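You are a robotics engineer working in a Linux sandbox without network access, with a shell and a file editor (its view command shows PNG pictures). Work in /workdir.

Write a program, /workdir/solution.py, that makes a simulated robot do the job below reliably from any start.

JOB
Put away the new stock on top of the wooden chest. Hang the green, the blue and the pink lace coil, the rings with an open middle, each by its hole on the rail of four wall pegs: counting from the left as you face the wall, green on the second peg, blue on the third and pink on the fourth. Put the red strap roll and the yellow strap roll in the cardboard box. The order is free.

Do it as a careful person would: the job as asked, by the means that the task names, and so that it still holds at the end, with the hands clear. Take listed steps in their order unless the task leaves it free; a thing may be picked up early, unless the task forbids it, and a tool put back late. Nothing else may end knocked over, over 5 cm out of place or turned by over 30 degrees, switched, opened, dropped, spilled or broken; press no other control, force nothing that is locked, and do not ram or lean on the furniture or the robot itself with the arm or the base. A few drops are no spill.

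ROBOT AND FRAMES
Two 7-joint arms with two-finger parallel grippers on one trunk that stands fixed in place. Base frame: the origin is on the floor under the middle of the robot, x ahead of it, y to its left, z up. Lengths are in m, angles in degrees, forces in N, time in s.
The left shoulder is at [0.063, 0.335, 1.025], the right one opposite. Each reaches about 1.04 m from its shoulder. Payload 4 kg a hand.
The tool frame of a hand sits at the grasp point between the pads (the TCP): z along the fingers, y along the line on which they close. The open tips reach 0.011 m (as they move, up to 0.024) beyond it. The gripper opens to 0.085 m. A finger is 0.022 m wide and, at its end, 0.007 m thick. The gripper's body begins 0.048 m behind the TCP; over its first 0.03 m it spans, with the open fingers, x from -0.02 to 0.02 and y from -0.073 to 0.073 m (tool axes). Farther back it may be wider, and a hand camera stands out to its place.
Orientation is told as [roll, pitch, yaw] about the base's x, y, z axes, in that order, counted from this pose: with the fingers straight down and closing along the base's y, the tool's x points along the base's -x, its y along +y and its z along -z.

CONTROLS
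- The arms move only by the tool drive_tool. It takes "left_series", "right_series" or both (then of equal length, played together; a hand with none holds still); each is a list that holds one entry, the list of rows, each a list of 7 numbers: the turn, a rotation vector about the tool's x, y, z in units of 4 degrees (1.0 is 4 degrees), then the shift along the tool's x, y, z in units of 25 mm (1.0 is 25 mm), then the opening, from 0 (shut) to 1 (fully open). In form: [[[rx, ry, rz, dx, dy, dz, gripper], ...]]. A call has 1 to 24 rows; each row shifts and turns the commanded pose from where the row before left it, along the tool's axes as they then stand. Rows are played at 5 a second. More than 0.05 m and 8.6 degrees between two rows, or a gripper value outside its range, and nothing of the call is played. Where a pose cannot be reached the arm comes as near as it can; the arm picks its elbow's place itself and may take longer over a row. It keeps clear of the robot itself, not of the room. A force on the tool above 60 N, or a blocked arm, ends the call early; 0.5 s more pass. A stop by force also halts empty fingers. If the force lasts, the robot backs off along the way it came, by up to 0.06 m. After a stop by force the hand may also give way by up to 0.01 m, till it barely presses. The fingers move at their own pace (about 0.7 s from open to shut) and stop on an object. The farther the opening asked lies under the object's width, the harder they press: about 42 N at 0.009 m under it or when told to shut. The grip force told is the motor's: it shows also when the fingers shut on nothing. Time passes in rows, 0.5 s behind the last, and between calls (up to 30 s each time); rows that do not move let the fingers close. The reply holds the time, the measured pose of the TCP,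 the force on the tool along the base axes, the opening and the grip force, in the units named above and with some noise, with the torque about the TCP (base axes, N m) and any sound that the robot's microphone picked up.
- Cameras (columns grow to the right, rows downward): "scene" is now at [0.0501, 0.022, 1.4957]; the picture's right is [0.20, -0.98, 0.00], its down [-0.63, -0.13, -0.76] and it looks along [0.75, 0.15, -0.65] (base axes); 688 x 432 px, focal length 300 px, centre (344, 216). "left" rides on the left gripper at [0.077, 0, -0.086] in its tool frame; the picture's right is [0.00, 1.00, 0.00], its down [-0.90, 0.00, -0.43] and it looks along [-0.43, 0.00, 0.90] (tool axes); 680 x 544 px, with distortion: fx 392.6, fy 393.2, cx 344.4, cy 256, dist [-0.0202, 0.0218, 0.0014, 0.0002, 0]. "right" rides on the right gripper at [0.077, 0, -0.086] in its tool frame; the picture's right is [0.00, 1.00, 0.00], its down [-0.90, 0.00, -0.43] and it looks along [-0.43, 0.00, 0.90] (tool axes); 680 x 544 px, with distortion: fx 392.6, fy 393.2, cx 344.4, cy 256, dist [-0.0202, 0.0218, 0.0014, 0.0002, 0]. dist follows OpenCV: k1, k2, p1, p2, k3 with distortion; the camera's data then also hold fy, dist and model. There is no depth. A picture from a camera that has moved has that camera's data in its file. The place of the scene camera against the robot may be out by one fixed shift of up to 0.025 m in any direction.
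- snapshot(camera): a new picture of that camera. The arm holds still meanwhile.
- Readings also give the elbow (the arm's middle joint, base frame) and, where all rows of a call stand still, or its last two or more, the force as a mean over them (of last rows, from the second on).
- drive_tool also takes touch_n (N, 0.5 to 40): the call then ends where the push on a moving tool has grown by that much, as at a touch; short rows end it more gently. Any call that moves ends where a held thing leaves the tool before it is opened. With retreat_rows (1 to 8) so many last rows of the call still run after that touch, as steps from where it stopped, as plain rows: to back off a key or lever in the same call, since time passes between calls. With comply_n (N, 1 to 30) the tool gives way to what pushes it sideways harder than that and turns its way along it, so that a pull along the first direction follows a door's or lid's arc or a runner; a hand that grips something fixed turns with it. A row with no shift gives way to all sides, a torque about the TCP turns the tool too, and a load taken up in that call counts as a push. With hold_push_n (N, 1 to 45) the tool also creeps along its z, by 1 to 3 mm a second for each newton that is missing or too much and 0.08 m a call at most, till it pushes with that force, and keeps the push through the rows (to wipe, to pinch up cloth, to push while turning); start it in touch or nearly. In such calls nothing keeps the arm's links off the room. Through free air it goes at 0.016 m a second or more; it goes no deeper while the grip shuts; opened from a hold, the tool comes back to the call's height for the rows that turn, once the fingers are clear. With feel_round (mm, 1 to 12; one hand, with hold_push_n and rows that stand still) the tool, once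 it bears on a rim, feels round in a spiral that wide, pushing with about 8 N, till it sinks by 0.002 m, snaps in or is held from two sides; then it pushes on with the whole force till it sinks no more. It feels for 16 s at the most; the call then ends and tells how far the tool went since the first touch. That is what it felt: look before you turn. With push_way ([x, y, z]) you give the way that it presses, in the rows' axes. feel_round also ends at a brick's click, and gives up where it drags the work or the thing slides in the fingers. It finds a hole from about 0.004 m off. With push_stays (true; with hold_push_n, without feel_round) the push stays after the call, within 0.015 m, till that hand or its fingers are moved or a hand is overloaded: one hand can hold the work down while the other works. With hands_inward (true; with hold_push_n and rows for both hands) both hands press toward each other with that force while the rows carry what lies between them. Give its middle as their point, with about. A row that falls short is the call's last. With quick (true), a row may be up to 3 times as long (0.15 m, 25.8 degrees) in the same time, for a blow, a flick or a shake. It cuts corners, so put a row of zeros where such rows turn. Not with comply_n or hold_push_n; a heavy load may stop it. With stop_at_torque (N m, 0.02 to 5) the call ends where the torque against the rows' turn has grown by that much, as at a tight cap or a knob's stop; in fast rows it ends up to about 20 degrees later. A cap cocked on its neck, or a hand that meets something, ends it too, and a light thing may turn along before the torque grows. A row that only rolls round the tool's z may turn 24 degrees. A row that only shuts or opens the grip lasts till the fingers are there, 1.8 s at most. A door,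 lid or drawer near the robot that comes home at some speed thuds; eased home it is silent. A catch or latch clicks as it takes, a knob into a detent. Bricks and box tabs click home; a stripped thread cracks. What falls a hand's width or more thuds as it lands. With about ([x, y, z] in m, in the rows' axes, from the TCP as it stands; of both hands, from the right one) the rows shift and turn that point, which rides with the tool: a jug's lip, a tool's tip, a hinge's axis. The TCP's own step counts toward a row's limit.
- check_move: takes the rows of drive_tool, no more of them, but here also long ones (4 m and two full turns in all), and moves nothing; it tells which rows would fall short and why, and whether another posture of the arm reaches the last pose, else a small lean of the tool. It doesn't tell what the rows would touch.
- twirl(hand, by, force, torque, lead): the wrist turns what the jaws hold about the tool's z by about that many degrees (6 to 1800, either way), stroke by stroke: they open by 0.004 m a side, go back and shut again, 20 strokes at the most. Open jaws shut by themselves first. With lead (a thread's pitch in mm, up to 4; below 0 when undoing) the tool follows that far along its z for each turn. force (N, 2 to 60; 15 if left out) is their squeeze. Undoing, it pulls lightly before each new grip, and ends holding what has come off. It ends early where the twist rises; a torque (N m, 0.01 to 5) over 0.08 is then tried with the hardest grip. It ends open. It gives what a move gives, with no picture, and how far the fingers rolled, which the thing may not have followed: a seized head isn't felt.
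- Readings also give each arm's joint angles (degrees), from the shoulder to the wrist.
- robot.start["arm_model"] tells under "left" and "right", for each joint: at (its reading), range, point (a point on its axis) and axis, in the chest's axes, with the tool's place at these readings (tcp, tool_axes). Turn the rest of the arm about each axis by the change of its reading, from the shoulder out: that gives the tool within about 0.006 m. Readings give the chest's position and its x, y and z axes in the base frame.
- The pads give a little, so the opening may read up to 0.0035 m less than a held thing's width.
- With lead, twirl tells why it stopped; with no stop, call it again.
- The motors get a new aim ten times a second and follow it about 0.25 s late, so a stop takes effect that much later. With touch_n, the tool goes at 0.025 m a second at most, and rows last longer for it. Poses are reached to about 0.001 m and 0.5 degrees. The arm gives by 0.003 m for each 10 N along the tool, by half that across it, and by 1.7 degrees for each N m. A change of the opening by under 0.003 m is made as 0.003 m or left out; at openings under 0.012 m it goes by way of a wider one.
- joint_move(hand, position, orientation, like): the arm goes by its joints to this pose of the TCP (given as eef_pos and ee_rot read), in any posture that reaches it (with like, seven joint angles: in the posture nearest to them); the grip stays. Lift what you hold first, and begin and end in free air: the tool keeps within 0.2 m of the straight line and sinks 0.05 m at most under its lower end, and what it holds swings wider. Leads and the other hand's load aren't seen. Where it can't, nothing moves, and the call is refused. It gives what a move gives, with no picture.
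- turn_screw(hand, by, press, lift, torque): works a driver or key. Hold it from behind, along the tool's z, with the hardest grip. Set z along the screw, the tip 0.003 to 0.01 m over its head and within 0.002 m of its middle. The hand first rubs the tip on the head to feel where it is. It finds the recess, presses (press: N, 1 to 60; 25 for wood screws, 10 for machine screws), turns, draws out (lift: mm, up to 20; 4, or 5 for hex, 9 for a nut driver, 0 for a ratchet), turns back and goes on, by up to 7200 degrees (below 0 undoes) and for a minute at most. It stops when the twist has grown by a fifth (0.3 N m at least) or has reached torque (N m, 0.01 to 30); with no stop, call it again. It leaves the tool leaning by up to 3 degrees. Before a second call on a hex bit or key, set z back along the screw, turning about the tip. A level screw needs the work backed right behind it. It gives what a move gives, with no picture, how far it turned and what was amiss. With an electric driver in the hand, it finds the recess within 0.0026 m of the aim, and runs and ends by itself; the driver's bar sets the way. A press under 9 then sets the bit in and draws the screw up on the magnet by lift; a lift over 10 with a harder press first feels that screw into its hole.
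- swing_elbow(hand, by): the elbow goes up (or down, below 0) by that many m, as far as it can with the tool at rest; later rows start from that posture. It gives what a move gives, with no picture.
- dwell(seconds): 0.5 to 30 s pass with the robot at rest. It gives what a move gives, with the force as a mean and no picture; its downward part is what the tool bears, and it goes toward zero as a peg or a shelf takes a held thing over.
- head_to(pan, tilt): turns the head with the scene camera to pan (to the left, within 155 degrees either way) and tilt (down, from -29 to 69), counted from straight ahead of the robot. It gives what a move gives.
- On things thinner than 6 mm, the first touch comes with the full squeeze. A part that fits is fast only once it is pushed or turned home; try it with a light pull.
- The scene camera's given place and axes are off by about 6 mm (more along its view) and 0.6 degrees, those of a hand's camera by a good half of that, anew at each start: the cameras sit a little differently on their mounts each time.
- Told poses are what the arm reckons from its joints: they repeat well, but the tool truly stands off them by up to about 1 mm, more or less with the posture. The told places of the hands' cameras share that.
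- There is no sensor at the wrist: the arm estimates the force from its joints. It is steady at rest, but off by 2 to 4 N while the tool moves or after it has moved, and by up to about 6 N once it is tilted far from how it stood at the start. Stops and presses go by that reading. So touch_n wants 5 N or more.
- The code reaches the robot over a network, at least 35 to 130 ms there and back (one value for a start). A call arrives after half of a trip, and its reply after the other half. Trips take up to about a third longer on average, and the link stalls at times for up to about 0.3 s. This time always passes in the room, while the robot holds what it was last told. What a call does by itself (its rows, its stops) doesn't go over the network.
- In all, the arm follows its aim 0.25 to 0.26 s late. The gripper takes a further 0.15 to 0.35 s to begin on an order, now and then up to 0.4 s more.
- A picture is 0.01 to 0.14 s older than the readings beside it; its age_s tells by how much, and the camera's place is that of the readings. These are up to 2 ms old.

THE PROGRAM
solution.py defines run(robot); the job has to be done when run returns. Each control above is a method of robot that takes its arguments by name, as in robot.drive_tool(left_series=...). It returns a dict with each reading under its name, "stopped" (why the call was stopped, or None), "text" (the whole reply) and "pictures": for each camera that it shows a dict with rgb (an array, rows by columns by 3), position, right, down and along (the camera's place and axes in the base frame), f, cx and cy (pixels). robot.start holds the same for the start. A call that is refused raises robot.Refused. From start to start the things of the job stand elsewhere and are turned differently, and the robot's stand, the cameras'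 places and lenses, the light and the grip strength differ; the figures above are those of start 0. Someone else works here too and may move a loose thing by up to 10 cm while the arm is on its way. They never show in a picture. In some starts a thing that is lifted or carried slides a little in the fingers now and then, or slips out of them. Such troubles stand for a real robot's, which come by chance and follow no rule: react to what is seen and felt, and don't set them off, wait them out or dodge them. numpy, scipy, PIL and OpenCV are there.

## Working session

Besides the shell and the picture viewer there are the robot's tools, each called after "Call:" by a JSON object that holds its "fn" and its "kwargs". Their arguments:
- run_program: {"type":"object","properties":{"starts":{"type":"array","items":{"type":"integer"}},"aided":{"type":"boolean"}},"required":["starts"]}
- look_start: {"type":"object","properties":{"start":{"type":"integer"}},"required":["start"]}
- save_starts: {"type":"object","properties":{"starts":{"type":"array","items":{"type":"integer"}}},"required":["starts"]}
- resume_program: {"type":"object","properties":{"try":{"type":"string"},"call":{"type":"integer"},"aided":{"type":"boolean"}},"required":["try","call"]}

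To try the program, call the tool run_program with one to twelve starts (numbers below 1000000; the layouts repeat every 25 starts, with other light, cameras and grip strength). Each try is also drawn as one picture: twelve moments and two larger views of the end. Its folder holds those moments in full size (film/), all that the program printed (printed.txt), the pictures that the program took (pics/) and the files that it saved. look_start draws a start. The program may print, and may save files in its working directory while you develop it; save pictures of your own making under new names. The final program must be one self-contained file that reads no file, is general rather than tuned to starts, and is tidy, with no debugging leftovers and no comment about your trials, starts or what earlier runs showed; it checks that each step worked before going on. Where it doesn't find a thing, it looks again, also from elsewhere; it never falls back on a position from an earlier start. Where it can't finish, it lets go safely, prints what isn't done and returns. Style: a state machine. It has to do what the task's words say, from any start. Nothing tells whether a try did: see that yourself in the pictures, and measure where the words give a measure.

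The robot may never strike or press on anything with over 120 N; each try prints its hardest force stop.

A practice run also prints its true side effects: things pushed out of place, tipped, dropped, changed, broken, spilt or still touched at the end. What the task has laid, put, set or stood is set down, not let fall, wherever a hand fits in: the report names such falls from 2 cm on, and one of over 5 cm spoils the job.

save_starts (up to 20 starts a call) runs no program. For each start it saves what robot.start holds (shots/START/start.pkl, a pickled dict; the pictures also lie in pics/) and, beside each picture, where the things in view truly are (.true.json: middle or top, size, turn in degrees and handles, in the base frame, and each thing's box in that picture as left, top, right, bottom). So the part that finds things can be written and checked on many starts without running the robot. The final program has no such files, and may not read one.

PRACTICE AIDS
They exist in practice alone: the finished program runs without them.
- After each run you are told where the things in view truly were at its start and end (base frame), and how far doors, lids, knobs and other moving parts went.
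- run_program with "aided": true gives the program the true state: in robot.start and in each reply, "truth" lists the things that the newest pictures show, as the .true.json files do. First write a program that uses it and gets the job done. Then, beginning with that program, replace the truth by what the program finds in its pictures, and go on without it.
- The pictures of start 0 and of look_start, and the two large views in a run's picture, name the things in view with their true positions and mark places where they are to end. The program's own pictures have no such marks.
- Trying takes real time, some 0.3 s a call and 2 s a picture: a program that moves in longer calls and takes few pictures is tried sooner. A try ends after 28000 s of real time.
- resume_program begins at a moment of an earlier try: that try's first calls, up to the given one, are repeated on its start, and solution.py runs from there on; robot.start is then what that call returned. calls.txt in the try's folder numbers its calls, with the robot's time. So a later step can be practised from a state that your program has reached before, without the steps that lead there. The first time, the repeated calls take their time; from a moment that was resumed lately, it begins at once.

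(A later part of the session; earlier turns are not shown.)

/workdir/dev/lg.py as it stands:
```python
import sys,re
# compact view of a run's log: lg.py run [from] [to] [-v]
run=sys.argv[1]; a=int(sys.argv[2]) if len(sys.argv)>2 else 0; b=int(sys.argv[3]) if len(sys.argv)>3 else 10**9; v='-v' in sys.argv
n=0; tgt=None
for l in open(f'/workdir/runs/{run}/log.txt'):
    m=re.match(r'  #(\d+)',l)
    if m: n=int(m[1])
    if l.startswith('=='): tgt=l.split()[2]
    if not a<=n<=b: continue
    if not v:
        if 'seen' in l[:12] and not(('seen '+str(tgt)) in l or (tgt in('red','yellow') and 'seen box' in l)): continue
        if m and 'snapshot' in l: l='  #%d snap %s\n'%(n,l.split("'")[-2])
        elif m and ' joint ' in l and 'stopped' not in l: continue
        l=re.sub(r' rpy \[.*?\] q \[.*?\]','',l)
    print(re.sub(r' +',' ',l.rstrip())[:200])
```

```bash
cd /workdir; grep -n "SETBACK" runs/01[3-9]*/log.txt | cut -c1-200; python3 dev/lg.py 020_start55 20 32 | cut -c1-220
```

```text
runs/013_start0/log.txt:105:!! SETBACK AIM there is no way to grasp the yellow one
runs/013_start0/log.txt:222:!! SETBACK HANG stopped in row 13 (left hand): the held thing left the tool; the commanded pose is now the measured one
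runs/013_start0/log.txt:245:!! SETBACK AIM there is no way to grasp the green one
runs/013_start0/log.txt:262:!! SETBACK AIM there is no way to grasp the green one
runs/013_start0/log.txt:358:!! SETBACK AIM there is no way to grasp the green one
runs/013_start0/log.txt:374:!! SETBACK AIM there is no way to grasp the green one
runs/013_start0/log.txt:390:!! SETBACK AIM there is no way to grasp the green one
runs/013_start0/log.txt:406:!! SETBACK AIM there is no way to grasp the green one
runs/013_start0/log.txt:422:!! SETBACK AIM there is no way to grasp the green one
runs/013_start0/log.txt:438:!! SETBACK AIM there is no way to grasp the green one
runs/013_start0/log.txt:454:!! SETBACK AIM there is no way to grasp the green one
runs/014_start0/log.txt:7:!! SETBACK FIND_CHEST the things on the chest are not clearly seen
runs/014_start0/log.txt:20:!! SETBACK FIND_CHEST the things on the chest are not clearly seen
runs/014_start0/log.txt:31:!! SETBACK FIND_CHEST the things on the chest are not clearly seen
runs/014_start0/log.txt:43:!! SETBACK FIND_CHEST the things on the chest are not clearly seen
runs/014_start0/log.txt:55:!! SETBACK FIND_CHEST the things on the chest are not clearly seen
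runs/014_start0/log.txt:66:!! SETBACK FIND_CHEST the things on the chest are not clearly seen
runs/014_start0/log.txt:78:!! SETBACK FIND_CHEST the things on the chest are not clearly seen
runs/014_start0/log.txt:91:!! SETBACK FIND_CHEST the things on the chest are not clearly seen
runs/014_start0/log.txt:102:!! SETBACK FIND_CHEST the things on the chest are not clearly seen
runs/014_start0/log.txt:113:!! SETBACK FIND_CHEST the things on the chest are not clearly seen
runs/016_start1/log.txt:159:!! SETBACK GRASP stopped in row 4 (left hand): the held thing left the tool; the commanded pose is now the measured one
runs/016_start1/log.txt:283:!! SETBACK HANG stopped in row 1 (right hand): the held thing left the tool; the commanded pose is now the measured one
runs/016_start1/log.txt:323:!! SETBACK HANG the coil shifted at the peg
runs/016_start1/log.txt:326:!! SETBACK RECOVER stopped in row 1 (right hand): the held thing left the tool; the commanded pose is now the measured one
runs/016_start27/log.txt:48:!! SETBACK FEEL_TOP the top was not felt where it was seen
runs/016_start28/log.txt:98:!! SETBACK AIM the green one is not under the hand
runs/016_start28/log.txt:115:!! SETBACK AIM the green one is not under the hand
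runs/016_start28/log.txt:132:!! SETBACK AIM the green one is not under the hand
runs/016_start28/log.txt:230:!! SETBACK AIM the green one is not under the hand
runs/016_start28/log.txt:247:!! SETBACK AIM the green one is not under the hand
runs/016_start28/log.txt:264:!! SETBACK AIM the green one is not under the hand
runs/016_start28/log.txt:281:!! SETBACK AIM the green one is not under the hand
runs/016_start28/log.txt:298:!! SETBACK AIM the green one is not under the hand
runs/016_start28/log.txt:316:!! SETBACK AIM the green one is not under the hand
runs/016_start28/log.txt:334:!! SETBACK AIM the green one is not under the hand
runs/016_start31/log.txt:74:!! SETBACK GRASP the red one has moved
runs/016_start31/log.txt:112:!! SETBACK BOX stopped in row 10 (left hand): the held thing left the tool; the commanded pose is now the measured one
runs/016_start31/log.txt:330:!! SETBACK AIM the pink one is not under the hand
runs/016_start31/log.txt:364:!! SETBACK AIM the pink one is not under the hand
runs/016_start31/log.txt:400:!! SETBACK AIM the pink one is not under the hand
runs/016_start33/log.txt:199:!! SETBACK HANG the coil shifted at the peg
runs/017_start34/log.txt:72:!! SETBACK GRASP the fingers met something on the way down
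runs/017_start36/log.txt:75:!! SETBACK GRASP the red one is not between the fingers as it should be
runs/018_start50/log.txt:76:!! SETBACK DRAG the red one was not felt
runs/018_start50/log.txt:111:!! SETBACK BOX stopped in row 8 (left hand): the arm was blocked (upper arm on something outside); the commanded pose is now the measured one
runs/018_start50/log.txt:193:!! SETBACK DRAG the right arm fell short
runs/018_start50/log.txt:196:!! SETBACK RECOVER the right arm fell short
runs/018_start57/log.txt:152:!! SETBACK DRAG the yellow one was not felt
runs/018_start57/log.txt:155:!! SETBACK RECOVER the right arm fell short
runs/018_start57/log.txt:220:!! SETBACK GRASP the yellow one is not between the fingers as it should be
runs/019_start50/log.txt:151:!! SETBACK DRAG nothing was felt under the hand
runs/019_start50/log.txt:154:!! SETBACK RECOVER the right arm fell short
 #20 42.7 drive r p [0.6404, -0.0315, 1.3516] F [-0.1, 2.4, 2.3] gap 0.0852
 #21 43.9 drive r p [0.6404, -0.0315, 1.3516] F [0.1, 2.3, 2.2] gap 0.0852
== FEEL_TOP None call 21
 #22 47.8 drive r p [0.3292, -0.3305, 1.1007] F [-0.4, 1.8, 0.1] gap 0.0852
 #23 51.0 drive l p [0.6884, 0.1289, 0.9655] F [0.5, 1.1, -1.5] gap 0.0852
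 #24 snap left
 #25 54.6 drive l p [0.6882, 0.1293, 0.966] F [1.1, 1.7, 0.0] gap 0.0
 #26 58.2 drive l p [0.6869, 0.1288, 0.8938] F [-1.0, 0.8, -1.2] gap 0.0
 #27 62.4 drive l p [0.6871, 0.1286, 0.8838] F [2.2, 0.7, -1.0] gap 0.0 stopped in row 18 (left hand): the force on the tool changed by as much as was asked; the commanded pose now lies on the row's l
 #28 64.2 drive l p [0.687, 0.1286, 0.8838] F [1.4, 0.8, -0.5] gap 0.0 stopped in row 6 (left hand): the force on the tool changed by as much as was asked; the commanded pose now lies on the row's lin
 #29 65.8 drive l p [0.6873, 0.128, 0.9653] F [1.5, -0.7, -0.1] gap 0.0
 #30 68.0 drive l p [0.6878, 0.1279, 0.9662] F [1.0, -0.4, -0.2] gap 0.0852
 room [0.9488 0.0112 0.8596] 0.576639142130503 [ 0.8396 0.2475 1.1623 0.8406 0.09 1.1623 0.8425 -0.0686 1.1623 0.8444 -0.2283 1.1623] {'left': array([ 0.0017, 0.0031, -0.0075]), 'right': array([ 0.000
== SURVEY None call 30
 #31 71.4 drive l p [0.3293, 0.3294, 1.0996] F [0.4, 0.4, -2.1] gap 0.0852
 #32 snap scene
== CHOOSE None call 32
== AIM red call 32
 plan grasp cost 3.9 left [0.8462 0.0637 0.8819] heading -10 tilt 30 pull None direct True (0.9s)
```

View /workdir/runs/020_start52/film.png

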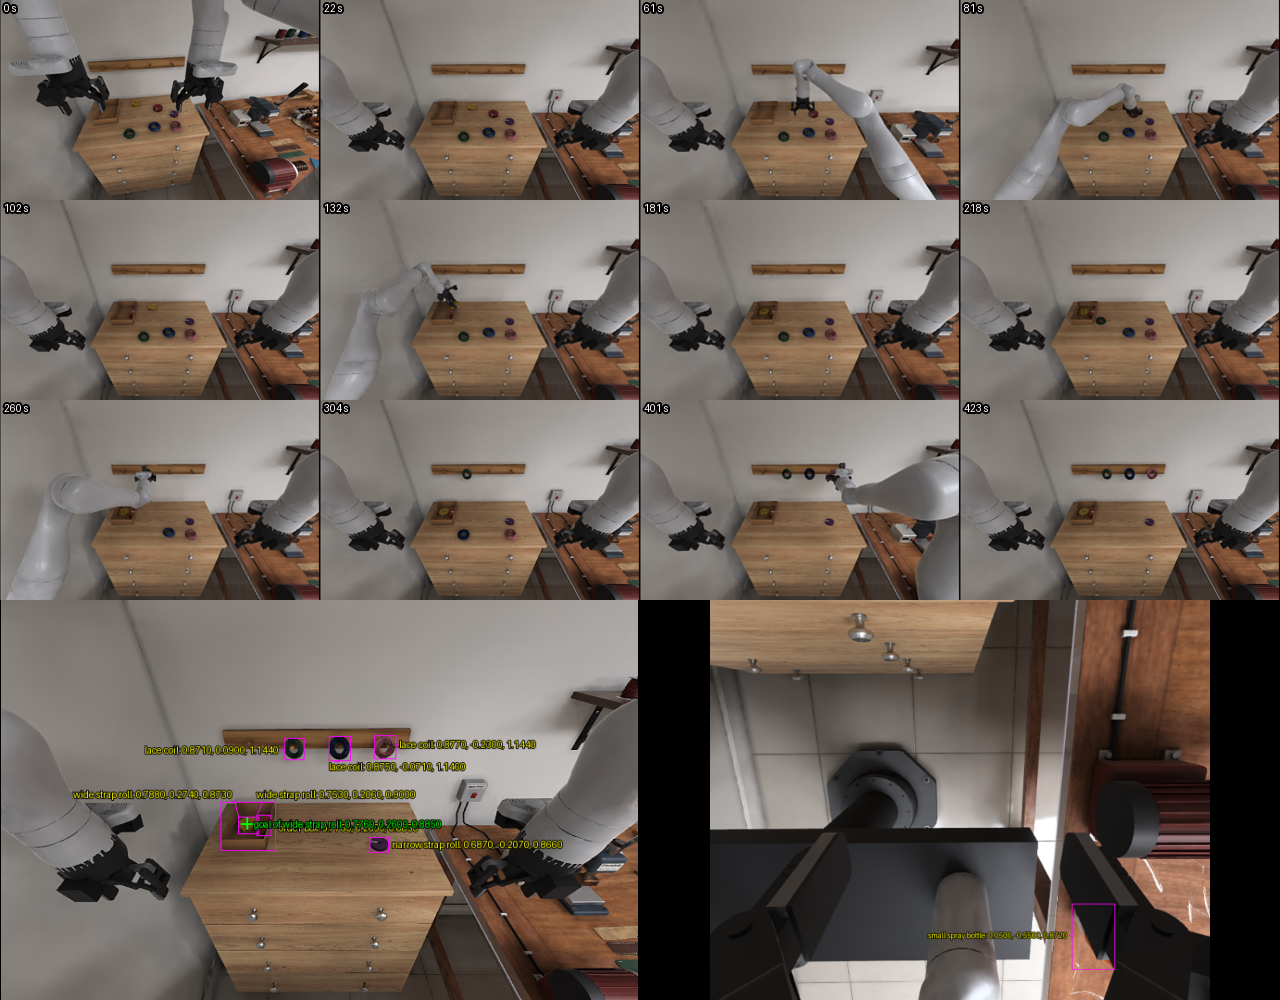

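```bash
cd /workdir; python3 dev/lg.py 016_start31 44 62 | cut -c1-200; echo; python3 dev/lg.py 016_start1 62 72 | cut -c1-200; echo; python3 dev/lg.py 020_start52 38 75 | grep -v " drive " | cut -c1-200; ls runs/016_start31 | head -30
```

```text
 #44 96.7 drive l p [0.7084, -0.1781, 0.8773] F [2.0, 0.9, -1.8] gap 0.0851
 #45 snap left
 in hand [-0.0062 -0.0008 0.0075] level tilt 30 yaw 121 | true [0.709, -0.176, 0.869] yaw 113 tilt 0 err [-0.9 -0.3 -1.4]
 #46 98.9 drive l p [0.7083, -0.1783, 0.8783] F [1.6, 1.4, -0.1] gap 0.0745
 #47 100.4 drive l p [0.7087, -0.1769, 0.9574] F [0.7, 1.0, -2.1] gap 0.0745
== BOX red call 47
 plan boxing cost 0.6 [0.6078 0.2223 0.8809] heading -74 tilt 30 open 0.085 direct True (0.6s)
 #48 103.8 drive l p [0.6314, 0.1313, 0.9588] F [0.2, -0.6, 0.0] gap 0.0 stopped in row 10 (left hand): the held thing left the tool; the commanded pose is now the measured one
!! SETBACK BOX stopped in row 10 (left hand): the held thing left the tool; the commanded pose is now the measured one
== RECOVER red call 48
 #49 104.9 drive l p [0.6314, 0.1313, 0.9588] F [0.1, -0.3, 0.4] gap 0.0
 #50 106.5 drive l p [0.6314, 0.1313, 0.9588] F [0.1, -0.3, 0.1] gap 0.012
 #51 108.6 drive l p [0.6314, 0.1313, 0.9588] F [0.0, -0.4, 0.2] gap 0.0851
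== SURVEY red call 51
 #52 112.2 drive l p [0.3297, 0.3304, 1.1004] F [0.9, 1.4, -0.6] gap 0.0851
 #53 snap scene
 seen box [0.6263 0.261 0.884 ] yaw 46 lean 0 mf 0.7 dbt 7.0 (kept) | true [0.626, 0.262, 0.885] yaw 47 tilt 0 err [ 0.3 -1. -1. ]
 seen red [0.6587 0.0662 0.8692] yaw 180 lean 0 mf 0.5 dbt 12.8 * | true [0.65, 0.071, 0.869] yaw 90 tilt 0 err [ 8.7 -4.8 0.2]
== CHOOSE red call 53
== AIM red call 53
 plan grasp cost 1.8 left [0.6587 0.0662 0.8749] heading -5 tilt 0 open 0.085 direct True (1.4s)
 #54 117.8 drive l p [0.6587, 0.0664, 0.9519] F [0.4, 0.5, -0.4] gap 0.0851
 #55 snap left
 seen red [0.647 0.0693 0.8691] yaw 180 lean 0 mf 0.6 dbt 5.2 * | true [0.65, 0.071, 0.869] yaw 90 tilt 0 err [-3. -1.7 0.1]
 plan grasp cost 21.2 left [0.6451 0.0666 0.8781] heading 55 tilt 50 open 0.085 direct False (0.3s)
 #56 123.0 drive l p [0.6456, 0.0673, 0.959] F [2.8, 0.2, -0.5] gap 0.0851
 #57 snap left
 seen box [0.6294 0.2625 0.8827] yaw 47 lean 0 mf 0.6 dbt 8.4 * | true [0.626, 0.262, 0.885] yaw 47 tilt 0 err [ 3.4 0.5 -2.3]
 seen red [0.6504 0.0706 0.8692] yaw 0 lean 0 mf 0.2 dbt 3.0 * | true [0.65, 0.071, 0.869] yaw 90 tilt 0 err [ 0.4 -0.4 0.2]
 plan grasp None
== CHOOSE red call 57
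== AIM yellow call 57
 plan grasp cost 9.3 right [ 0.8672 -0.2541 0.8785] heading 10 tilt 30 open 0.085 direct True (0.4s)
 #58 128.3 drive l p [0.3299, 0.3307, 1.1686] F [0.6, 1.0, -1.4] gap 0.0851
 #59 129.3 drive l p [0.3296, 0.331, 1.1001] F [0.0, 0.7, 0.4] gap 0.0851
 #60 133.8 drive r p [0.8671, -0.2552, 0.9589] F [-1.0, 1.2, -1.3] gap 0.0851
 #61 snap right
 seen yellow [ 0.869 -0.2555 0.8696] yaw 0 lean 0 mf 0.4 dbt 3.3 * | true [0.868, -0.254, 0.869] yaw 25 tilt 0 err [ 1. -1.5 0.6]
 plan grasp cost 6.5 right [ 0.87 -0.2558 0.8785] heading -15 tilt 30 open 0.085 direct True (0.4s)
 #62 136.3 drive r p [0.8698, -0.2545, 0.9578] F [-0.7, -1.5, -0.9] gap 0.0851

 #62 131.0 drive l p [0.6547, 0.3615, 0.9666] F [-0.3, -1.1, -1.5] gap 0.0851
== SURVEY yellow call 62
 #63 133.6 drive l p [0.3302, 0.33, 1.0999] F [-0.3, -1.5, 0.3] gap 0.0851
 #64 snap scene
 seen box [0.6021 0.344 0.8851] yaw 173 lean 0 mf 0.7 dbt 4.7 (kept) | true [0.603, 0.345, 0.885] yaw 173 tilt 0 err [-0.9 -1. 0.1]
 seen yellow [0.6539 0.3628 0.8724] yaw 75 lean 2 mf 0.0 dbt 4.0 (kept) | true [0.655, 0.363, 0.873] yaw 45 tilt 0 err [-1.1 -0.2 -0.6]
== CHOOSE yellow call 64
== AIM green call 64
 plan grasp cost 2.0 left [0.4951 0.2063 0.8815] heading -25 tilt 0 open 0.085 direct True (0.4s)
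 #65 137.6 drive l p [0.4945, 0.2052, 0.9606] F [-0.6, -0.9, 1.6] gap 0.0851
 #66 snap left
 seen green [0.4923 0.2039 0.8725] yaw 168 lean 15 mf 0.2 dbt 3.9 * | true [0.493, 0.204, 0.871] yaw 1 tilt 0 err [-0.7 -0.1 1.5]
 plan grasp cost 1.3 left [0.4923 0.2039 0.8815] heading -10 tilt 0 open 0.085 direct True (0.2s)
 #67 140.3 drive l p [0.4924, 0.204, 0.9616] F [0.5, 0.2, 0.1] gap 0.0851
 #68 snap left
 seen green [0.4921 0.2045 0.872 ] yaw 166 lean 18 mf 0.2 dbt 3.8 * | true [0.493, 0.204, 0.871] yaw 1 tilt 0 err [-0.9 0.5 1. ]
== GRASP green call 68
 #69 145.5 drive l p [0.4921, 0.2045, 0.8813] F [-1.3, -1.4, 0.9] gap 0.0851
 #70 snap left
 in hand [-0.0002 -0.0013 0.0102] level tilt -7 yaw 13 | true [0.493, 0.204, 0.871] yaw 1 tilt 0 err [-0.9 1.8 0.1]
 #71 147.9 drive l p [0.4925, 0.2045, 0.8819] F [-1.5, -1.4, 0.9] gap 0.0677
 #72 149.4 drive l p [0.4926, 0.2039, 0.9612] F [-1.0, 0.1, 0.3] gap 0.0462 stopped in row 4 (left hand): the held thing left the tool; the commanded pose is now the measured one
!! SETBACK GRASP stopped in row 4 (left hand): the held thing left the tool; the commanded pose is now the measured one
== RECOVER green call 72

== BOX red call 38
 plan boxing cost 2.0 [0.7553 0.2842 0.8843] heading 60 tilt 30 pull None direct True (0.3s)
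 #40 snap left
 in hand [-0.0061 0.0005 0.0109] level tilt 30 yaw 146 | true [0.755, 0.285, 0.954] yaw 60 tilt 0 err [ 1.3 -0.9 -0.8]
 seen box [0.7777 0.2592 0.8837] yaw 0 lean 0 mf 0.2 dbt 5.1 * | true [0.776, 0.26, 0.885] yaw 1 tilt 0 err [ 1.7 -0.8 -1.3]
 SABOTAGE drop red
!! SETBACK BOX dropped on purpose
== RECOVER red call 43
== SURVEY red call 45
 #47 snap scene
 seen box [0.7777 0.2592 0.8837] yaw 0 lean 0 mf 0.2 dbt 5.1 (kept) | true [0.776, 0.26, 0.885] yaw 1 tilt 0 err [ 1.7 -0.8 -1.3]
 seen red [0.7643 0.2029 0.8916] yaw 71 lean 78 mf 0.6 dbt 35.8 * | true [0.756, 0.203, 0.901] yaw 39 tilt 60 err [ 8.3 -0.1 -9.4]
== CHOOSE red call 47
== AIM yellow call 47
 plan grasp cost 4.8 left [0.8585 0.0616 0.8818] heading -15 tilt 30 pull None direct True (0.7s)
 #49 snap left
 seen box [0.7777 0.2592 0.8837] yaw 0 lean 0 mf 0.2 dbt 5.1 (kept) | true [0.776, 0.26, 0.885] yaw 1 tilt 0 err [ 1.7 -0.8 -1.3]
 seen yellow [0.8577 0.0629 0.8687] yaw 180 lean 0 mf 0.5 dbt 3.7 * | true [0.857, 0.063, 0.869] yaw 139 tilt 0 err [ 0.7 -0.1 -0.3]
 plan grasp cost 2.9 left [0.8587 0.0627 0.8818] heading -15 tilt 30 pull None direct True (0.6s)
 #51 snap left
 seen box [0.7777 0.2592 0.8837] yaw 0 lean 0 mf 0.2 dbt 5.1 (kept) | true [0.776, 0.26, 0.885] yaw 1 tilt 0 err [ 1.7 -0.8 -1.3]
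 seen yellow [0.8578 0.063 0.8687] yaw 0 lean 0 mf 0.5 dbt 3.6 * | true [0.857, 0.063, 0.869] yaw 139 tilt 0 err [ 0.8 -0. -0.3]
== GRASP yellow call 51
 #53 snap left
 in hand [-0.0079 0.0016 0.0098] level tilt 30 yaw 163 | true [0.857, 0.063, 0.869] yaw 139 tilt 0 err [ 0.2 -0.3 -0.2]
== BOX yellow call 55
 plan boxing cost 0.8 [0.7782 0.2693 0.8832] heading -75 tilt 30 pull None direct True (0.2s)
 #59 snap left
 in hand [-0.0078 0.0006 0.01 ] level tilt 31 yaw 163 | true [0.777, 0.27, 0.949] yaw 79 tilt 1 err [0.2 0.5 0.4]
 seen box [0.7766 0.2608 0.8838] yaw 0 lean 0 mf 0.1 dbt 4.7 * | true [0.776, 0.26, 0.885] yaw 1 tilt 0 err [ 0.6 0.8 -1.2]
 plan boxing cost 1.3 [0.7775 0.2714 0.8834] heading -75 tilt 31 pull None direct True (0.2s)
 #61 snap left
 in hand [-0.0077 0.0003 0.0101] level tilt 31 yaw 160 | true [0.776, 0.273, 0.951] yaw 78 tilt 1 err [ 0.5 -0.4 0. ]
 seen box [0.7769 0.2605 0.8838] yaw 0 lean 0 mf 0.2 dbt 5.2 * | true [0.776, 0.26, 0.885] yaw 1 tilt 0 err [ 0.9 0.5 -1.2]
 SABOTAGE drop yellow
!! SETBACK BOX dropped on purpose
== RECOVER yellow call 64
== SURVEY yellow call 66
 #68 snap scene
 seen box [0.7769 0.2605 0.8838] yaw 0 lean 0 mf 0.2 dbt 5.2 (kept) | true [0.776, 0.26, 0.885] yaw 1 tilt 0 err [ 0.9 0.5 -1.2]
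 seen yellow [0.7864 0.0869 0.8685] yaw 0 lean 0 mf 1.0 dbt 17.5 * | true [0.789, 0.087, 0.869] yaw 119 tilt 180 err [-2.6 -0.1 -0.5]
== CHOOSE yellow call 68
== AIM yellow call 68
 plan grasp cost 3.0 left [0.7881 0.0867 0.8811] heading -5 tilt 20 pull None direct True (0.5s)
 #70 snap left
 seen box [0.7769 0.2605 0.8838] yaw 0 lean 0 mf 0.2 dbt 5.2 (kept) | true [0.776, 0.26, 0.885] yaw 1 tilt 0 err [ 0.9 0.5 -1.2]
 seen yellow [0.7906 0.0876 0.8686] yaw 180 lean 0 mf 0.3 dbt 3.1 * | true [0.789, 0.087, 0.869] yaw 119 tilt 180 err [ 1.6 0.6 -0.4]
 plan grasp cost 1.5 left [0.7923 0.0874 0.8811] heading -5 tilt 20 pull None direct True (0.3s)
 #72 snap left
 seen box [0.7769 0.2605 0.8838] yaw 0 lean 0 mf 0.2 dbt 5.2 (kept) | true [0.776, 0.26, 0.885] yaw 1 tilt 0 err [ 0.9 0.5 -1.2]
 seen yellow [0.7901 0.087 0.8686] yaw 180 lean 0 mf 0.3 dbt 3.2 * | true [0.789, 0.087, 0.869] yaw 119 tilt 180 err [ 1.1 -0. -0.4]
== GRASP yellow call 72
 #74 snap left
 in hand [-0.007 0.0001 0.0118] level tilt 20 yaw 175 | true [0.789, 0.087, 0.869] yaw 119 tilt 180 err [ 0.3 0.3 -0.8]
calls.txt
film
film.png
job_026.pkl
job_028.pkl
job_037.pkl
job_039.pkl
job_051.pkl
job_053.pkl
job_057.pkl
job_075.pkl
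job_077.pkl
job_095.pkl
job_098.pkl
job_114.pkl
job_117.pkl
job_132.pkl
job_134.pkl
job_136.pkl
job_140.pkl
job_142.pkl
job_144.pkl
job_150.pkl
job_152.pkl
job_154.pkl
job_160.pkl
job_162.pkl
job_179.pkl
job_181.pkl
job_197.pkl
```

```bash
cd /workdir; n=$(grep -B3 "SABOTAGE drop pink" runs/020_start58/log.txt | grep -o "#[0-9]*" | tail -1 | tr -d '#'); python3 dev/lg.py 020_start58 $n 245 | cut -c1-170
```

```text
 #172 snap right
 SABOTAGE drop pink
 #173 377.2 drive r p [0.741, -0.2824, 1.1663] F [-3.7, 1.5, 0.1] gap 0.085
 #174 379.1 drive r p [0.741, -0.2824, 1.1663] F [-3.7, 1.6, 0.1] gap 0.0
!! SETBACK HANG dropped on purpose
== RECOVER pink call 174
 #175 380.4 drive r p [0.741, -0.2824, 1.1663] F [-3.7, 1.6, 0.1] gap 0.0
 #176 382.6 drive r p [0.741, -0.2824, 1.1663] F [-3.7, 1.6, 0.1] gap 0.085
== SURVEY pink call 176
 #177 386.6 drive r p [0.3297, -0.3285, 1.0999] F [-1.6, -1.7, 0.1] gap 0.085
 #178 snap scene
 seen pink [ 0.5977 -0.2106 0.8928] yaw 53 lean 86 mf 0.4 dbt 30.1 * | true [0.61, -0.218, 0.875] yaw 29 tilt 166 err [-12.3 7.4 17.8]
== CHOOSE pink call 178
== AIM pink call 178
 plan grasp cost 12.5 right [ 0.5977 -0.2106 0.893 ] heading -35 tilt 0 pull None direct False (0.1s)
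 #179 390.7 drive r p [0.5987, -0.2113, 0.9719] F [-2.0, -1.6, -1.1] gap 0.085
 #180 snap right
 seen pink [ 0.6145 -0.2192 0.887 ] yaw 90 lean 28 mf 0.3 dbt 5.1 * | true [0.61, -0.218, 0.875] yaw 29 tilt 166 err [ 4.5 -1.2 12. ]
 plan grasp cost 13.0 right [ 0.6145 -0.2192 0.8872] heading -50 tilt 0 pull None direct False (0.1s)
 #181 393.3 drive r p [0.614, -0.2187, 0.9678] F [-2.4, 0.9, 0.1] gap 0.085
 #182 snap right
 seen pink [ 0.6129 -0.2195 0.8787] yaw 28 lean 61 mf 0.2 dbt 4.8 * | true [0.61, -0.218, 0.875] yaw 29 tilt 166 err [ 2.9 -1.5 3.7]
 plan grasp cost 14.2 right [ 0.6129 -0.2195 0.8789] heading -30 tilt 0 pull None direct False (0.0s)
 #183 395.6 drive r p [0.613, -0.2202, 0.9587] F [-1.5, -1.0, 0.9] gap 0.085
 #184 snap right
 seen pink [ 0.6139 -0.2199 0.8814] yaw 57 lean 67 mf 0.3 dbt 5.6 * | true [0.61, -0.218, 0.875] yaw 29 tilt 166 err [ 3.9 -1.9 6.4]
 plan grasp cost 13.7 right [ 0.6139 -0.2199 0.8817] heading -65 tilt 0 pull None direct False (0.0s)
 #185 398.3 drive r p [0.6144, -0.22, 0.962] F [-1.4, -0.7, 0.6] gap 0.085
 #186 snap right
 seen pink [ 0.6131 -0.2208 0.8812] yaw 20 lean 66 mf 0.3 dbt 5.4 * | true [0.61, -0.218, 0.875] yaw 29 tilt 166 err [ 3.1 -2.8 6.2]
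 plan grasp cost 13.9 right [ 0.6131 -0.2208 0.8814] heading -40 tilt 0 pull None direct False (0.0s)
 #187 400.8 drive r p [0.6132, -0.2205, 0.9609] F [-0.8, -0.1, 0.5] gap 0.085
 #188 snap right
 seen pink [ 0.6141 -0.2209 0.8836] yaw 52 lean 70 mf 0.4 dbt 6.0 * | true [0.61, -0.218, 0.875] yaw 29 tilt 166 err [ 4.1 -2.9 8.6]
 plan grasp cost 13.5 right [ 0.6141 -0.2209 0.8838] heading -70 tilt 0 pull None direct False (0.0s)
 #189 403.7 drive r p [0.6141, -0.2208, 0.9645] F [-1.4, -1.6, 0.0] gap 0.085
 #190 snap right
 seen pink [ 0.6115 -0.221 0.8803] yaw 35 lean 66 mf 0.3 dbt 5.4 * | true [0.61, -0.218, 0.875] yaw 29 tilt 166 err [ 1.5 -3. 5.3]
 plan grasp cost 15.8 right [ 0.6115 -0.221 0.8805] heading -85 tilt 0 pull None direct False (0.0s)
 #191 406.2 drive r p [0.6112, -0.221, 0.9604] F [-1.1, 0.2, -0.3] gap 0.085
 #192 snap right
 seen pink [ 0.6117 -0.2215 0.8826] yaw 51 lean 19 mf 0.2 dbt 5.4 * | true [0.61, -0.218, 0.875] yaw 29 tilt 166 err [ 1.7 -3.5 7.6]
 plan grasp cost 7.1 right [ 0.6117 -0.2204 0.8845] heading 90 tilt 10 pull None direct True (0.1s)
 #193 412.8 drive r p [0.6114, -0.2207, 0.9642] F [-1.8, 0.1, -0.2] gap 0.085
 #195 416.1 drive r p [0.6114, -0.2206, 0.9644] F [-1.0, -0.5, 0.0] gap 0.085
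 #196 snap right
 seen pink [ 0.6149 -0.2158 0.8884] yaw 6 lean 19 mf 0.1 dbt 4.5 * | true [0.61, -0.218, 0.875] yaw 29 tilt 166 err [ 4.9 2.2 13.4]
!! SETBACK AIM the pink one doesn't lie still
== RECOVER pink call 196
 #197 418.4 drive r p [0.6116, -0.2206, 0.9646] F [-0.9, -0.6, 0.0] gap 0.085
 #198 419.6 drive r p [0.6116, -0.2207, 0.9646] F [-0.9, -0.6, 0.0] gap 0.085
== SURVEY pink call 198
 #199 423.2 drive r p [0.3306, -0.3304, 1.0987] F [-1.5, -0.9, -0.2] gap 0.085
 #200 snap scene
 seen pink [ 0.6076 -0.2171 0.8897] yaw 105 lean 24 mf 0.5 dbt 30.2 * | true [0.61, -0.218, 0.875] yaw 29 tilt 166 err [-2.4 0.9 14.7]
== CHOOSE pink call 200
== AIM pink call 200
 plan grasp cost 15.0 right [ 0.6076 -0.2171 0.8899] heading -20 tilt 0 pull None direct False (0.0s)
 #201 427.3 drive r p [0.6069, -0.2174, 0.9688] F [-0.8, -3.0, 2.3] gap 0.085
 #202 snap right
 seen pink [ 0.6136 -0.2138 0.8873] yaw 76 lean 30 mf 0.3 dbt 5.6 * | true [0.61, -0.218, 0.875] yaw 29 tilt 166 err [ 3.6 4.2 12.3]
 plan grasp cost 13.3 right [ 0.6136 -0.2138 0.8875] heading 85 tilt 0 pull None direct False (0.1s)
 #203 432.3 drive r p [0.6127, -0.2142, 0.9673] F [-0.3, -1.5, 0.2] gap 0.085
 #204 snap right
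 seen pink [ 0.6158 -0.2142 0.8879] yaw 166 lean 22 mf 0.2 dbt 5.1 * | true [0.61, -0.218, 0.875] yaw 29 tilt 166 err [ 5.8 3.8 12.9]
 plan grasp cost 12.4 right [ 0.6158 -0.2142 0.8881] heading -30 tilt 0 pull None direct False (0.1s)
 #205 437.8 drive r p [0.616, -0.2142, 0.9682] F [-1.5, -0.8, 0.2] gap 0.085
 #206 snap right
 seen pink [ 0.6137 -0.2183 0.879 ] yaw 31 lean 62 mf 0.3 dbt 5.0 * | true [0.61, -0.218, 0.875] yaw 29 tilt 166 err [ 3.7 -0.3 4. ]
 plan grasp cost 13.9 right [ 0.6137 -0.2183 0.8793] heading -45 tilt 0 pull None direct False (0.1s)
 #207 440.2 drive r p [0.6133, -0.2179, 0.9584] F [-0.5, -0.9, 0.6] gap 0.085
 #208 snap right
 seen pink [ 0.6133 -0.2193 0.8785] yaw 29 lean 62 mf 0.3 dbt 5.2 * | true [0.61, -0.218, 0.875] yaw 29 tilt 166 err [ 3.3 -1.3 3.5]
 plan grasp cost 14.6 right [ 0.6133 -0.2193 0.8787] heading -30 tilt 0 pull None direct False (0.0s)
 #209 442.5 drive r p [0.6135, -0.2195, 0.9601] F [-0.6, -0.9, 0.6] gap 0.085
 #210 snap right
 seen pink [ 0.6135 -0.2196 0.8797] yaw 57 lean 63 mf 0.3 dbt 5.3 * | true [0.61, -0.218, 0.875] yaw 29 tilt 166 err [ 3.5 -1.6 4.7]
== GRASP pink call 210
 #211 447.6 drive r p [0.6135, -0.2198, 0.8768] F [-1.7, -1.3, 1.0] gap 0.085
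 #212 snap right
 in hand [0.0073 0.0004 0.0011] level tilt 85 yaw 107 | true [0.61, -0.218, 0.875] yaw 29 tilt 166 err [ 9.6 -5.8 0.7]
!! SETBACK GRASP the pink one has moved
== RECOVER pink call 212
 #213 449.3 drive r p [0.6137, -0.2198, 0.8778] F [-1.9, -1.3, 0.9] gap 0.085
 #214 450.9 drive r p [0.6129, -0.22, 0.9597] F [-0.5, -0.7, -0.1] gap 0.085
 #215 452.0 drive r p [0.6131, -0.2198, 0.9594] F [-0.6, -0.7, 0.1] gap 0.085
== SURVEY pink call 215
 #216 454.8 drive r p [0.3298, -0.3302, 1.1003] F [-1.2, -0.9, 0.4] gap 0.085
 #217 snap scene
 seen pink [ 0.6263 -0.2213 0.8708] yaw 176 lean 0 mf 0.5 dbt 23.1 * | true [0.61, -0.218, 0.875] yaw 29 tilt 166 err [16.3 -3.3 -4.2]
== CHOOSE pink call 217
== AIM pink call 217
 plan grasp cost 8.7 right [ 0.6263 -0.2213 0.874 ] heading -40 tilt 0 pull None direct True (0.1s)
 #218 458.6 drive r p [0.6269, -0.2205, 0.9535] F [-2.6, -1.4, 0.9] gap 0.085
 #219 snap right
 seen pink [ 0.6134 -0.2195 0.8807] yaw 10 lean 19 mf 0.3 dbt 5.0 * | true [0.61, -0.218, 0.875] yaw 29 tilt 166 err [ 3.4 -1.5 5.7]
 plan grasp cost 4.6 right [ 0.6134 -0.2195 0.8809] heading -30 tilt 0 pull None direct True (0.1s)
 #220 460.8 drive r p [0.6127, -0.2205, 0.9613] F [-1.4, -1.5, 0.1] gap 0.085
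 #221 snap right
 seen pink [ 0.6137 -0.2202 0.8806] yaw 59 lean 62 mf 0.3 dbt 5.2 * | true [0.61, -0.218, 0.875] yaw 29 tilt 166 err [ 3.7 -2.2 5.6]
 plan grasp cost 13.8 right [ 0.6137 -0.2202 0.8808] heading -65 tilt 0 pull None direct False (0.0s)
 #222 463.8 drive r p [0.614, -0.2197, 0.961] F [-1.6, -0.7, 0.9] gap 0.085
 #223 snap right
 seen pink [ 0.6134 -0.2209 0.8818] yaw 20 lean 67 mf 0.4 dbt 5.6 * | true [0.61, -0.218, 0.875] yaw 29 tilt 166 err [ 3.4 -2.9 6.8]
 plan grasp cost 13.8 right [ 0.6134 -0.2209 0.8821] heading -40 tilt 0 pull None direct False (0.0s)
 #224 466.5 drive r p [0.6139, -0.2217, 0.962] F [-0.8, -1.7, 0.7] gap 0.085
 #225 snap right
 seen pink [ 0.6138 -0.2208 0.883 ] yaw 51 lean 70 mf 0.4 dbt 5.9 * | true [0.61, -0.218, 0.875] yaw 29 tilt 166 err [ 3.8 -2.8 8. ]
== GRASP pink call 225
 #226 471.3 drive r p [0.6127, -0.2204, 0.8815] F [-0.6, -0.5, 1.0] gap 0.085
 #227 snap right
!! SETBACK GRASP the pink one is not between the fingers as it should be
== RECOVER pink call 227
 #228 473.0 drive r p [0.6126, -0.2203, 0.8819] F [-0.6, -0.7, 0.9] gap 0.085
 #229 474.6 drive r p [0.6125, -0.2203, 0.9606] F [-1.3, -0.3, 0.3] gap 0.085
 #230 475.7 drive r p [0.6125, -0.2202, 0.9602] F [-1.3, -0.3, 0.3] gap 0.085
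== SURVEY pink call 230
 #231 478.4 drive r p [0.3296, -0.3301, 1.0996] F [-1.4, 0.5, 0.8] gap 0.085
 #232 snap scene
 seen pink [ 0.5974 -0.2101 0.8922] yaw 61 lean 89 mf 0.4 dbt 30.7 * | true [0.61, -0.218, 0.875] yaw 29 tilt 166 err [-12.6 7.9 17.2]
== CHOOSE pink call 232
== AIM pink call 232
 plan grasp cost 12.3 right [ 0.5974 -0.2101 0.8925] heading -10 tilt 0 pull None direct False (0.1s)
 #233 482.8 drive r p [0.5983, -0.2096, 0.9717] F [-1.7, -1.3, -0.8] gap 0.085
 #234 snap right
 seen pink [ 0.6112 -0.2184 0.8884] yaw 28 lean 15 mf 0.4 dbt 5.2 * | true [0.61, -0.218, 0.875] yaw 29 tilt 166 err [ 1.2 -0.4 13.4]
 plan grasp cost 4.3 right [ 0.6121 -0.2178 0.8903] heading 30 tilt 10 pull None direct True (0.1s)
 #235 486.1 drive r p [0.612, -0.218, 0.9709] F [-2.8, -1.9, 0.3] gap 0.085
 #236 snap right
 seen pink [ 0.6134 -0.2153 0.8813] yaw 89 lean 39 mf 0.2 dbt 5.4 * | true [0.61, -0.218, 0.875] yaw 29 tilt 166 err [3.4 2.7 6.3]
 plan grasp cost 12.8 right [ 0.6134 -0.2153 0.8815] heading -70 tilt 0 pull None direct False (0.1s)
 #237 491.0 drive r p [0.6127, -0.2146, 0.9619] F [-2.3, -2.2, 1.1] gap 0.085
 #238 snap right
 seen pink [ 0.6125 -0.2205 0.8819] yaw 58 lean 20 mf 0.3 dbt 5.1 * | true [0.61, -0.218, 0.875] yaw 29 tilt 166 err [ 2.5 -2.5 6.9]
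 plan grasp cost 4.3 right [ 0.6125 -0.2205 0.8822] heading -80 tilt 0 pull None direct True (0.1s)
 #239 493.2 drive r p [0.6127, -0.2216, 0.9612] F [-1.0, -1.5, 1.4] gap 0.085
 #240 snap right
 seen pink [ 0.612 -0.2214 0.8829] yaw 55 lean 19 mf 0.3 dbt 5.1 * | true [0.61, -0.218, 0.875] yaw 29 tilt 166 err [ 2. -3.4 7.9]
== GRASP pink call 240
 #241 498.4 drive r p [0.6122, -0.2195, 0.8826] F [-0.6, -1.4, -0.5] gap 0.085
 #242 snap right
 in hand [ 0.002 -0.0033 0.0013] level tilt -21 yaw 36 | true [0.613, -0.217, 0.875] yaw 27 tilt 165 err [ 2.9 -3.9 6.3]
 #243 500.5 drive r p [0.6122, -0.2193, 0.8835] F [-0.6, -1.6, -0.2] gap 0.0823
 #244 501.8 drive r p [0.6128, -0.2215, 0.9619] F [-1.3, -0.4, -1.2] gap 0.0819
== HANG pink call 244
 plan hanging cost 1.5 [ 0.8304 -0.2818 1.1528] heading 0 tilt 61 pull None direct True (0.0s)
 #245 505.5 drive r p [0.7471, -0.2825, 1.1641] F [-3.5, -0.2, -1.2] gap 0.0819
```

```bash
cd /workdir; cat dev/replay.py dev/t_obs.py dev/pics.py; python3 dev/pics.py 020_start58 3 0.6 180 184 192 196 212 227
```

```text
import sys,re,glob,pickle,json,ast; sys.path.insert(0,'/workdir/dev')
import numpy as np, cv2, geo
from pics import pic_files
import vis
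def contexts(run):
    """call -> dict(cam, pic, arms{side:(pos,axes,q,gap)})"""
    P=pic_files(run); arms={}; out={}
    job=pickle.load(open(sorted(glob.glob(f'/workdir/runs/{run}/job_*.pkl'))[-1],'rb'))
    for l in open(f'/workdir/runs/{run}/log.txt'):
        m=re.match(r'  #(\d+) [\d.]+ \w+ ([lr]) p (\[.*?\]) rpy (\[.*?\]) q (\[.*?\]) F \[.*?\] gap ([\d.]+)',l)
        if m:
            A=vis.Rotation.from_euler('xyz',eval(m[4]),degrees=True).as_matrix()@np.diag([-1.,1,-1])
            arms[{'l':'left','r':'right'}[m[2]]]=(np.array(eval(m[3])),A,np.array(eval(m[5]),float),float(m[6]))
        m=re.match(r"  #(\d+) snapshot \{'camera': '(\w+)'",l)
        if m and int(m[1]) in P: out[int(m[1])]=dict(cam=m[2],file=P[int(m[1])][:-4],arms=dict(arms),job=job)
    return out
def view(c):
    b=[vis.arm_balls(p,A,vis.pose_for(s,q)[2],g) for s,(p,A,q,g) in c['arms'].items()]
    pic=geo.load(c['file']); v=vis.View(pic,c['job']['shift'][c['cam']],c['job']['wood'][c['cam']],np.concatenate(b)); v.rgb=pic['rgb']; return v
def project(v,P): return v.pixels((np.asarray(P)-v.origin)@v.axes)
# replay Room.observe over a run's snapshots and compare with the logged truth
from replay import *; from vis import *; import time
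np.set_printoptions(precision=3,suppress=True,linewidth=200)
run=sys.argv[1]; a,b=(int(x) for x in sys.argv[2:4]); only=sys.argv[4:]
C=contexts(run); jobs=sorted(glob.glob(f'/workdir/runs/{run}/job_*.pkl')); j=pickle.load(open([x for x in jobs if int(x[-7:-4])<=a][-1],'rb'))
room=Room(j['rail'],j['origin'][2]); room.axes=j['axes']; room.pegs=j['pegs']; room.things={k:Thing(**v) for k,v in j['things'].items()}
n=0; tgt=None; held={}; TR={}
for l in open(f'/workdir/runs/{run}/log.txt'):
    m=re.match(r'  #(\d+)',l)
    if m: n=int(m[1])
    if l.startswith('=='): st,tgt=l.split()[1:3]
    if m: held[n]=(st,tgt)
    m=re.match(r' +seen (\w+) .*true (\[.*?\]) yaw (\d+) tilt (\w+)',l)
    if m: TR[n,m[1]]=m.groups()[1:]
for n,c in C.items():
    if not a<=n<=b: continue
    st,tgt=held[n]
    if st=='GRASP': room.things.pop(tgt,None); continue
    if st=='HANG': continue
    before=dict(room.things); t0=time.time(); v=view(c); seen=room.observe(v,Thing(tgt,np.array([0,0,0.006]),np.eye(3)).in_base(c['arms'][c['cam']][0],c['arms'][c['cam']][1]@turn('y',-np.degrees(np.arctan2(c['arms'][c['cam']][1][2,0],-c['arms'][c['cam']][1][2,2])))) if st in('BOX','RELAY') and c['cam']!='scene' else None)
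    print('#%d %s %s %s %.1fs'%(n,c['cam'],st,tgt,time.time()-t0))
    for k in SHAPES:
        if k in seen and (not only or k in only):
            t=room.things[k]
            if before.get(k) is not t: print('    %s %s yaw %.0f lean %.0f mf %.1f dbt %.1f'%(k,t.centre,bearing(t.axes[:,0])%180,t.lean,t.misfit*1e3,t.doubt*1e3),TR.get((n,k),''))
import sys,re,glob; sys.path.insert(0,'/workdir/dev')
def pic_files(run):
    calls=[int(m[1]) for l in open(f'/workdir/runs/{run}/log.txt') if (m:=re.match(r'  #(\d+) snapshot',l))]
    fs=[f for f in sorted(glob.glob(f'/workdir/runs/{run}/pics/*.png'),key=lambda f:int(f.split('/')[-1].split('_')[0])) if not f.split('/')[-1].startswith('000')]
    return dict(zip(calls,fs))
if __name__=='__main__':
    from mont import mont
    import cv2
    P=pic_files(sys.argv[1]); ims=[]
    for c in sys.argv[4:]:
        im=cv2.imread(P[int(c)]); cv2.putText(im,'#'+c,(5,25),0,0.9,(0,255,255),2); ims.append(im)
    mont(ims,'/tmp/m.png',int(sys.argv[2]),float(sys.argv[3]))
```

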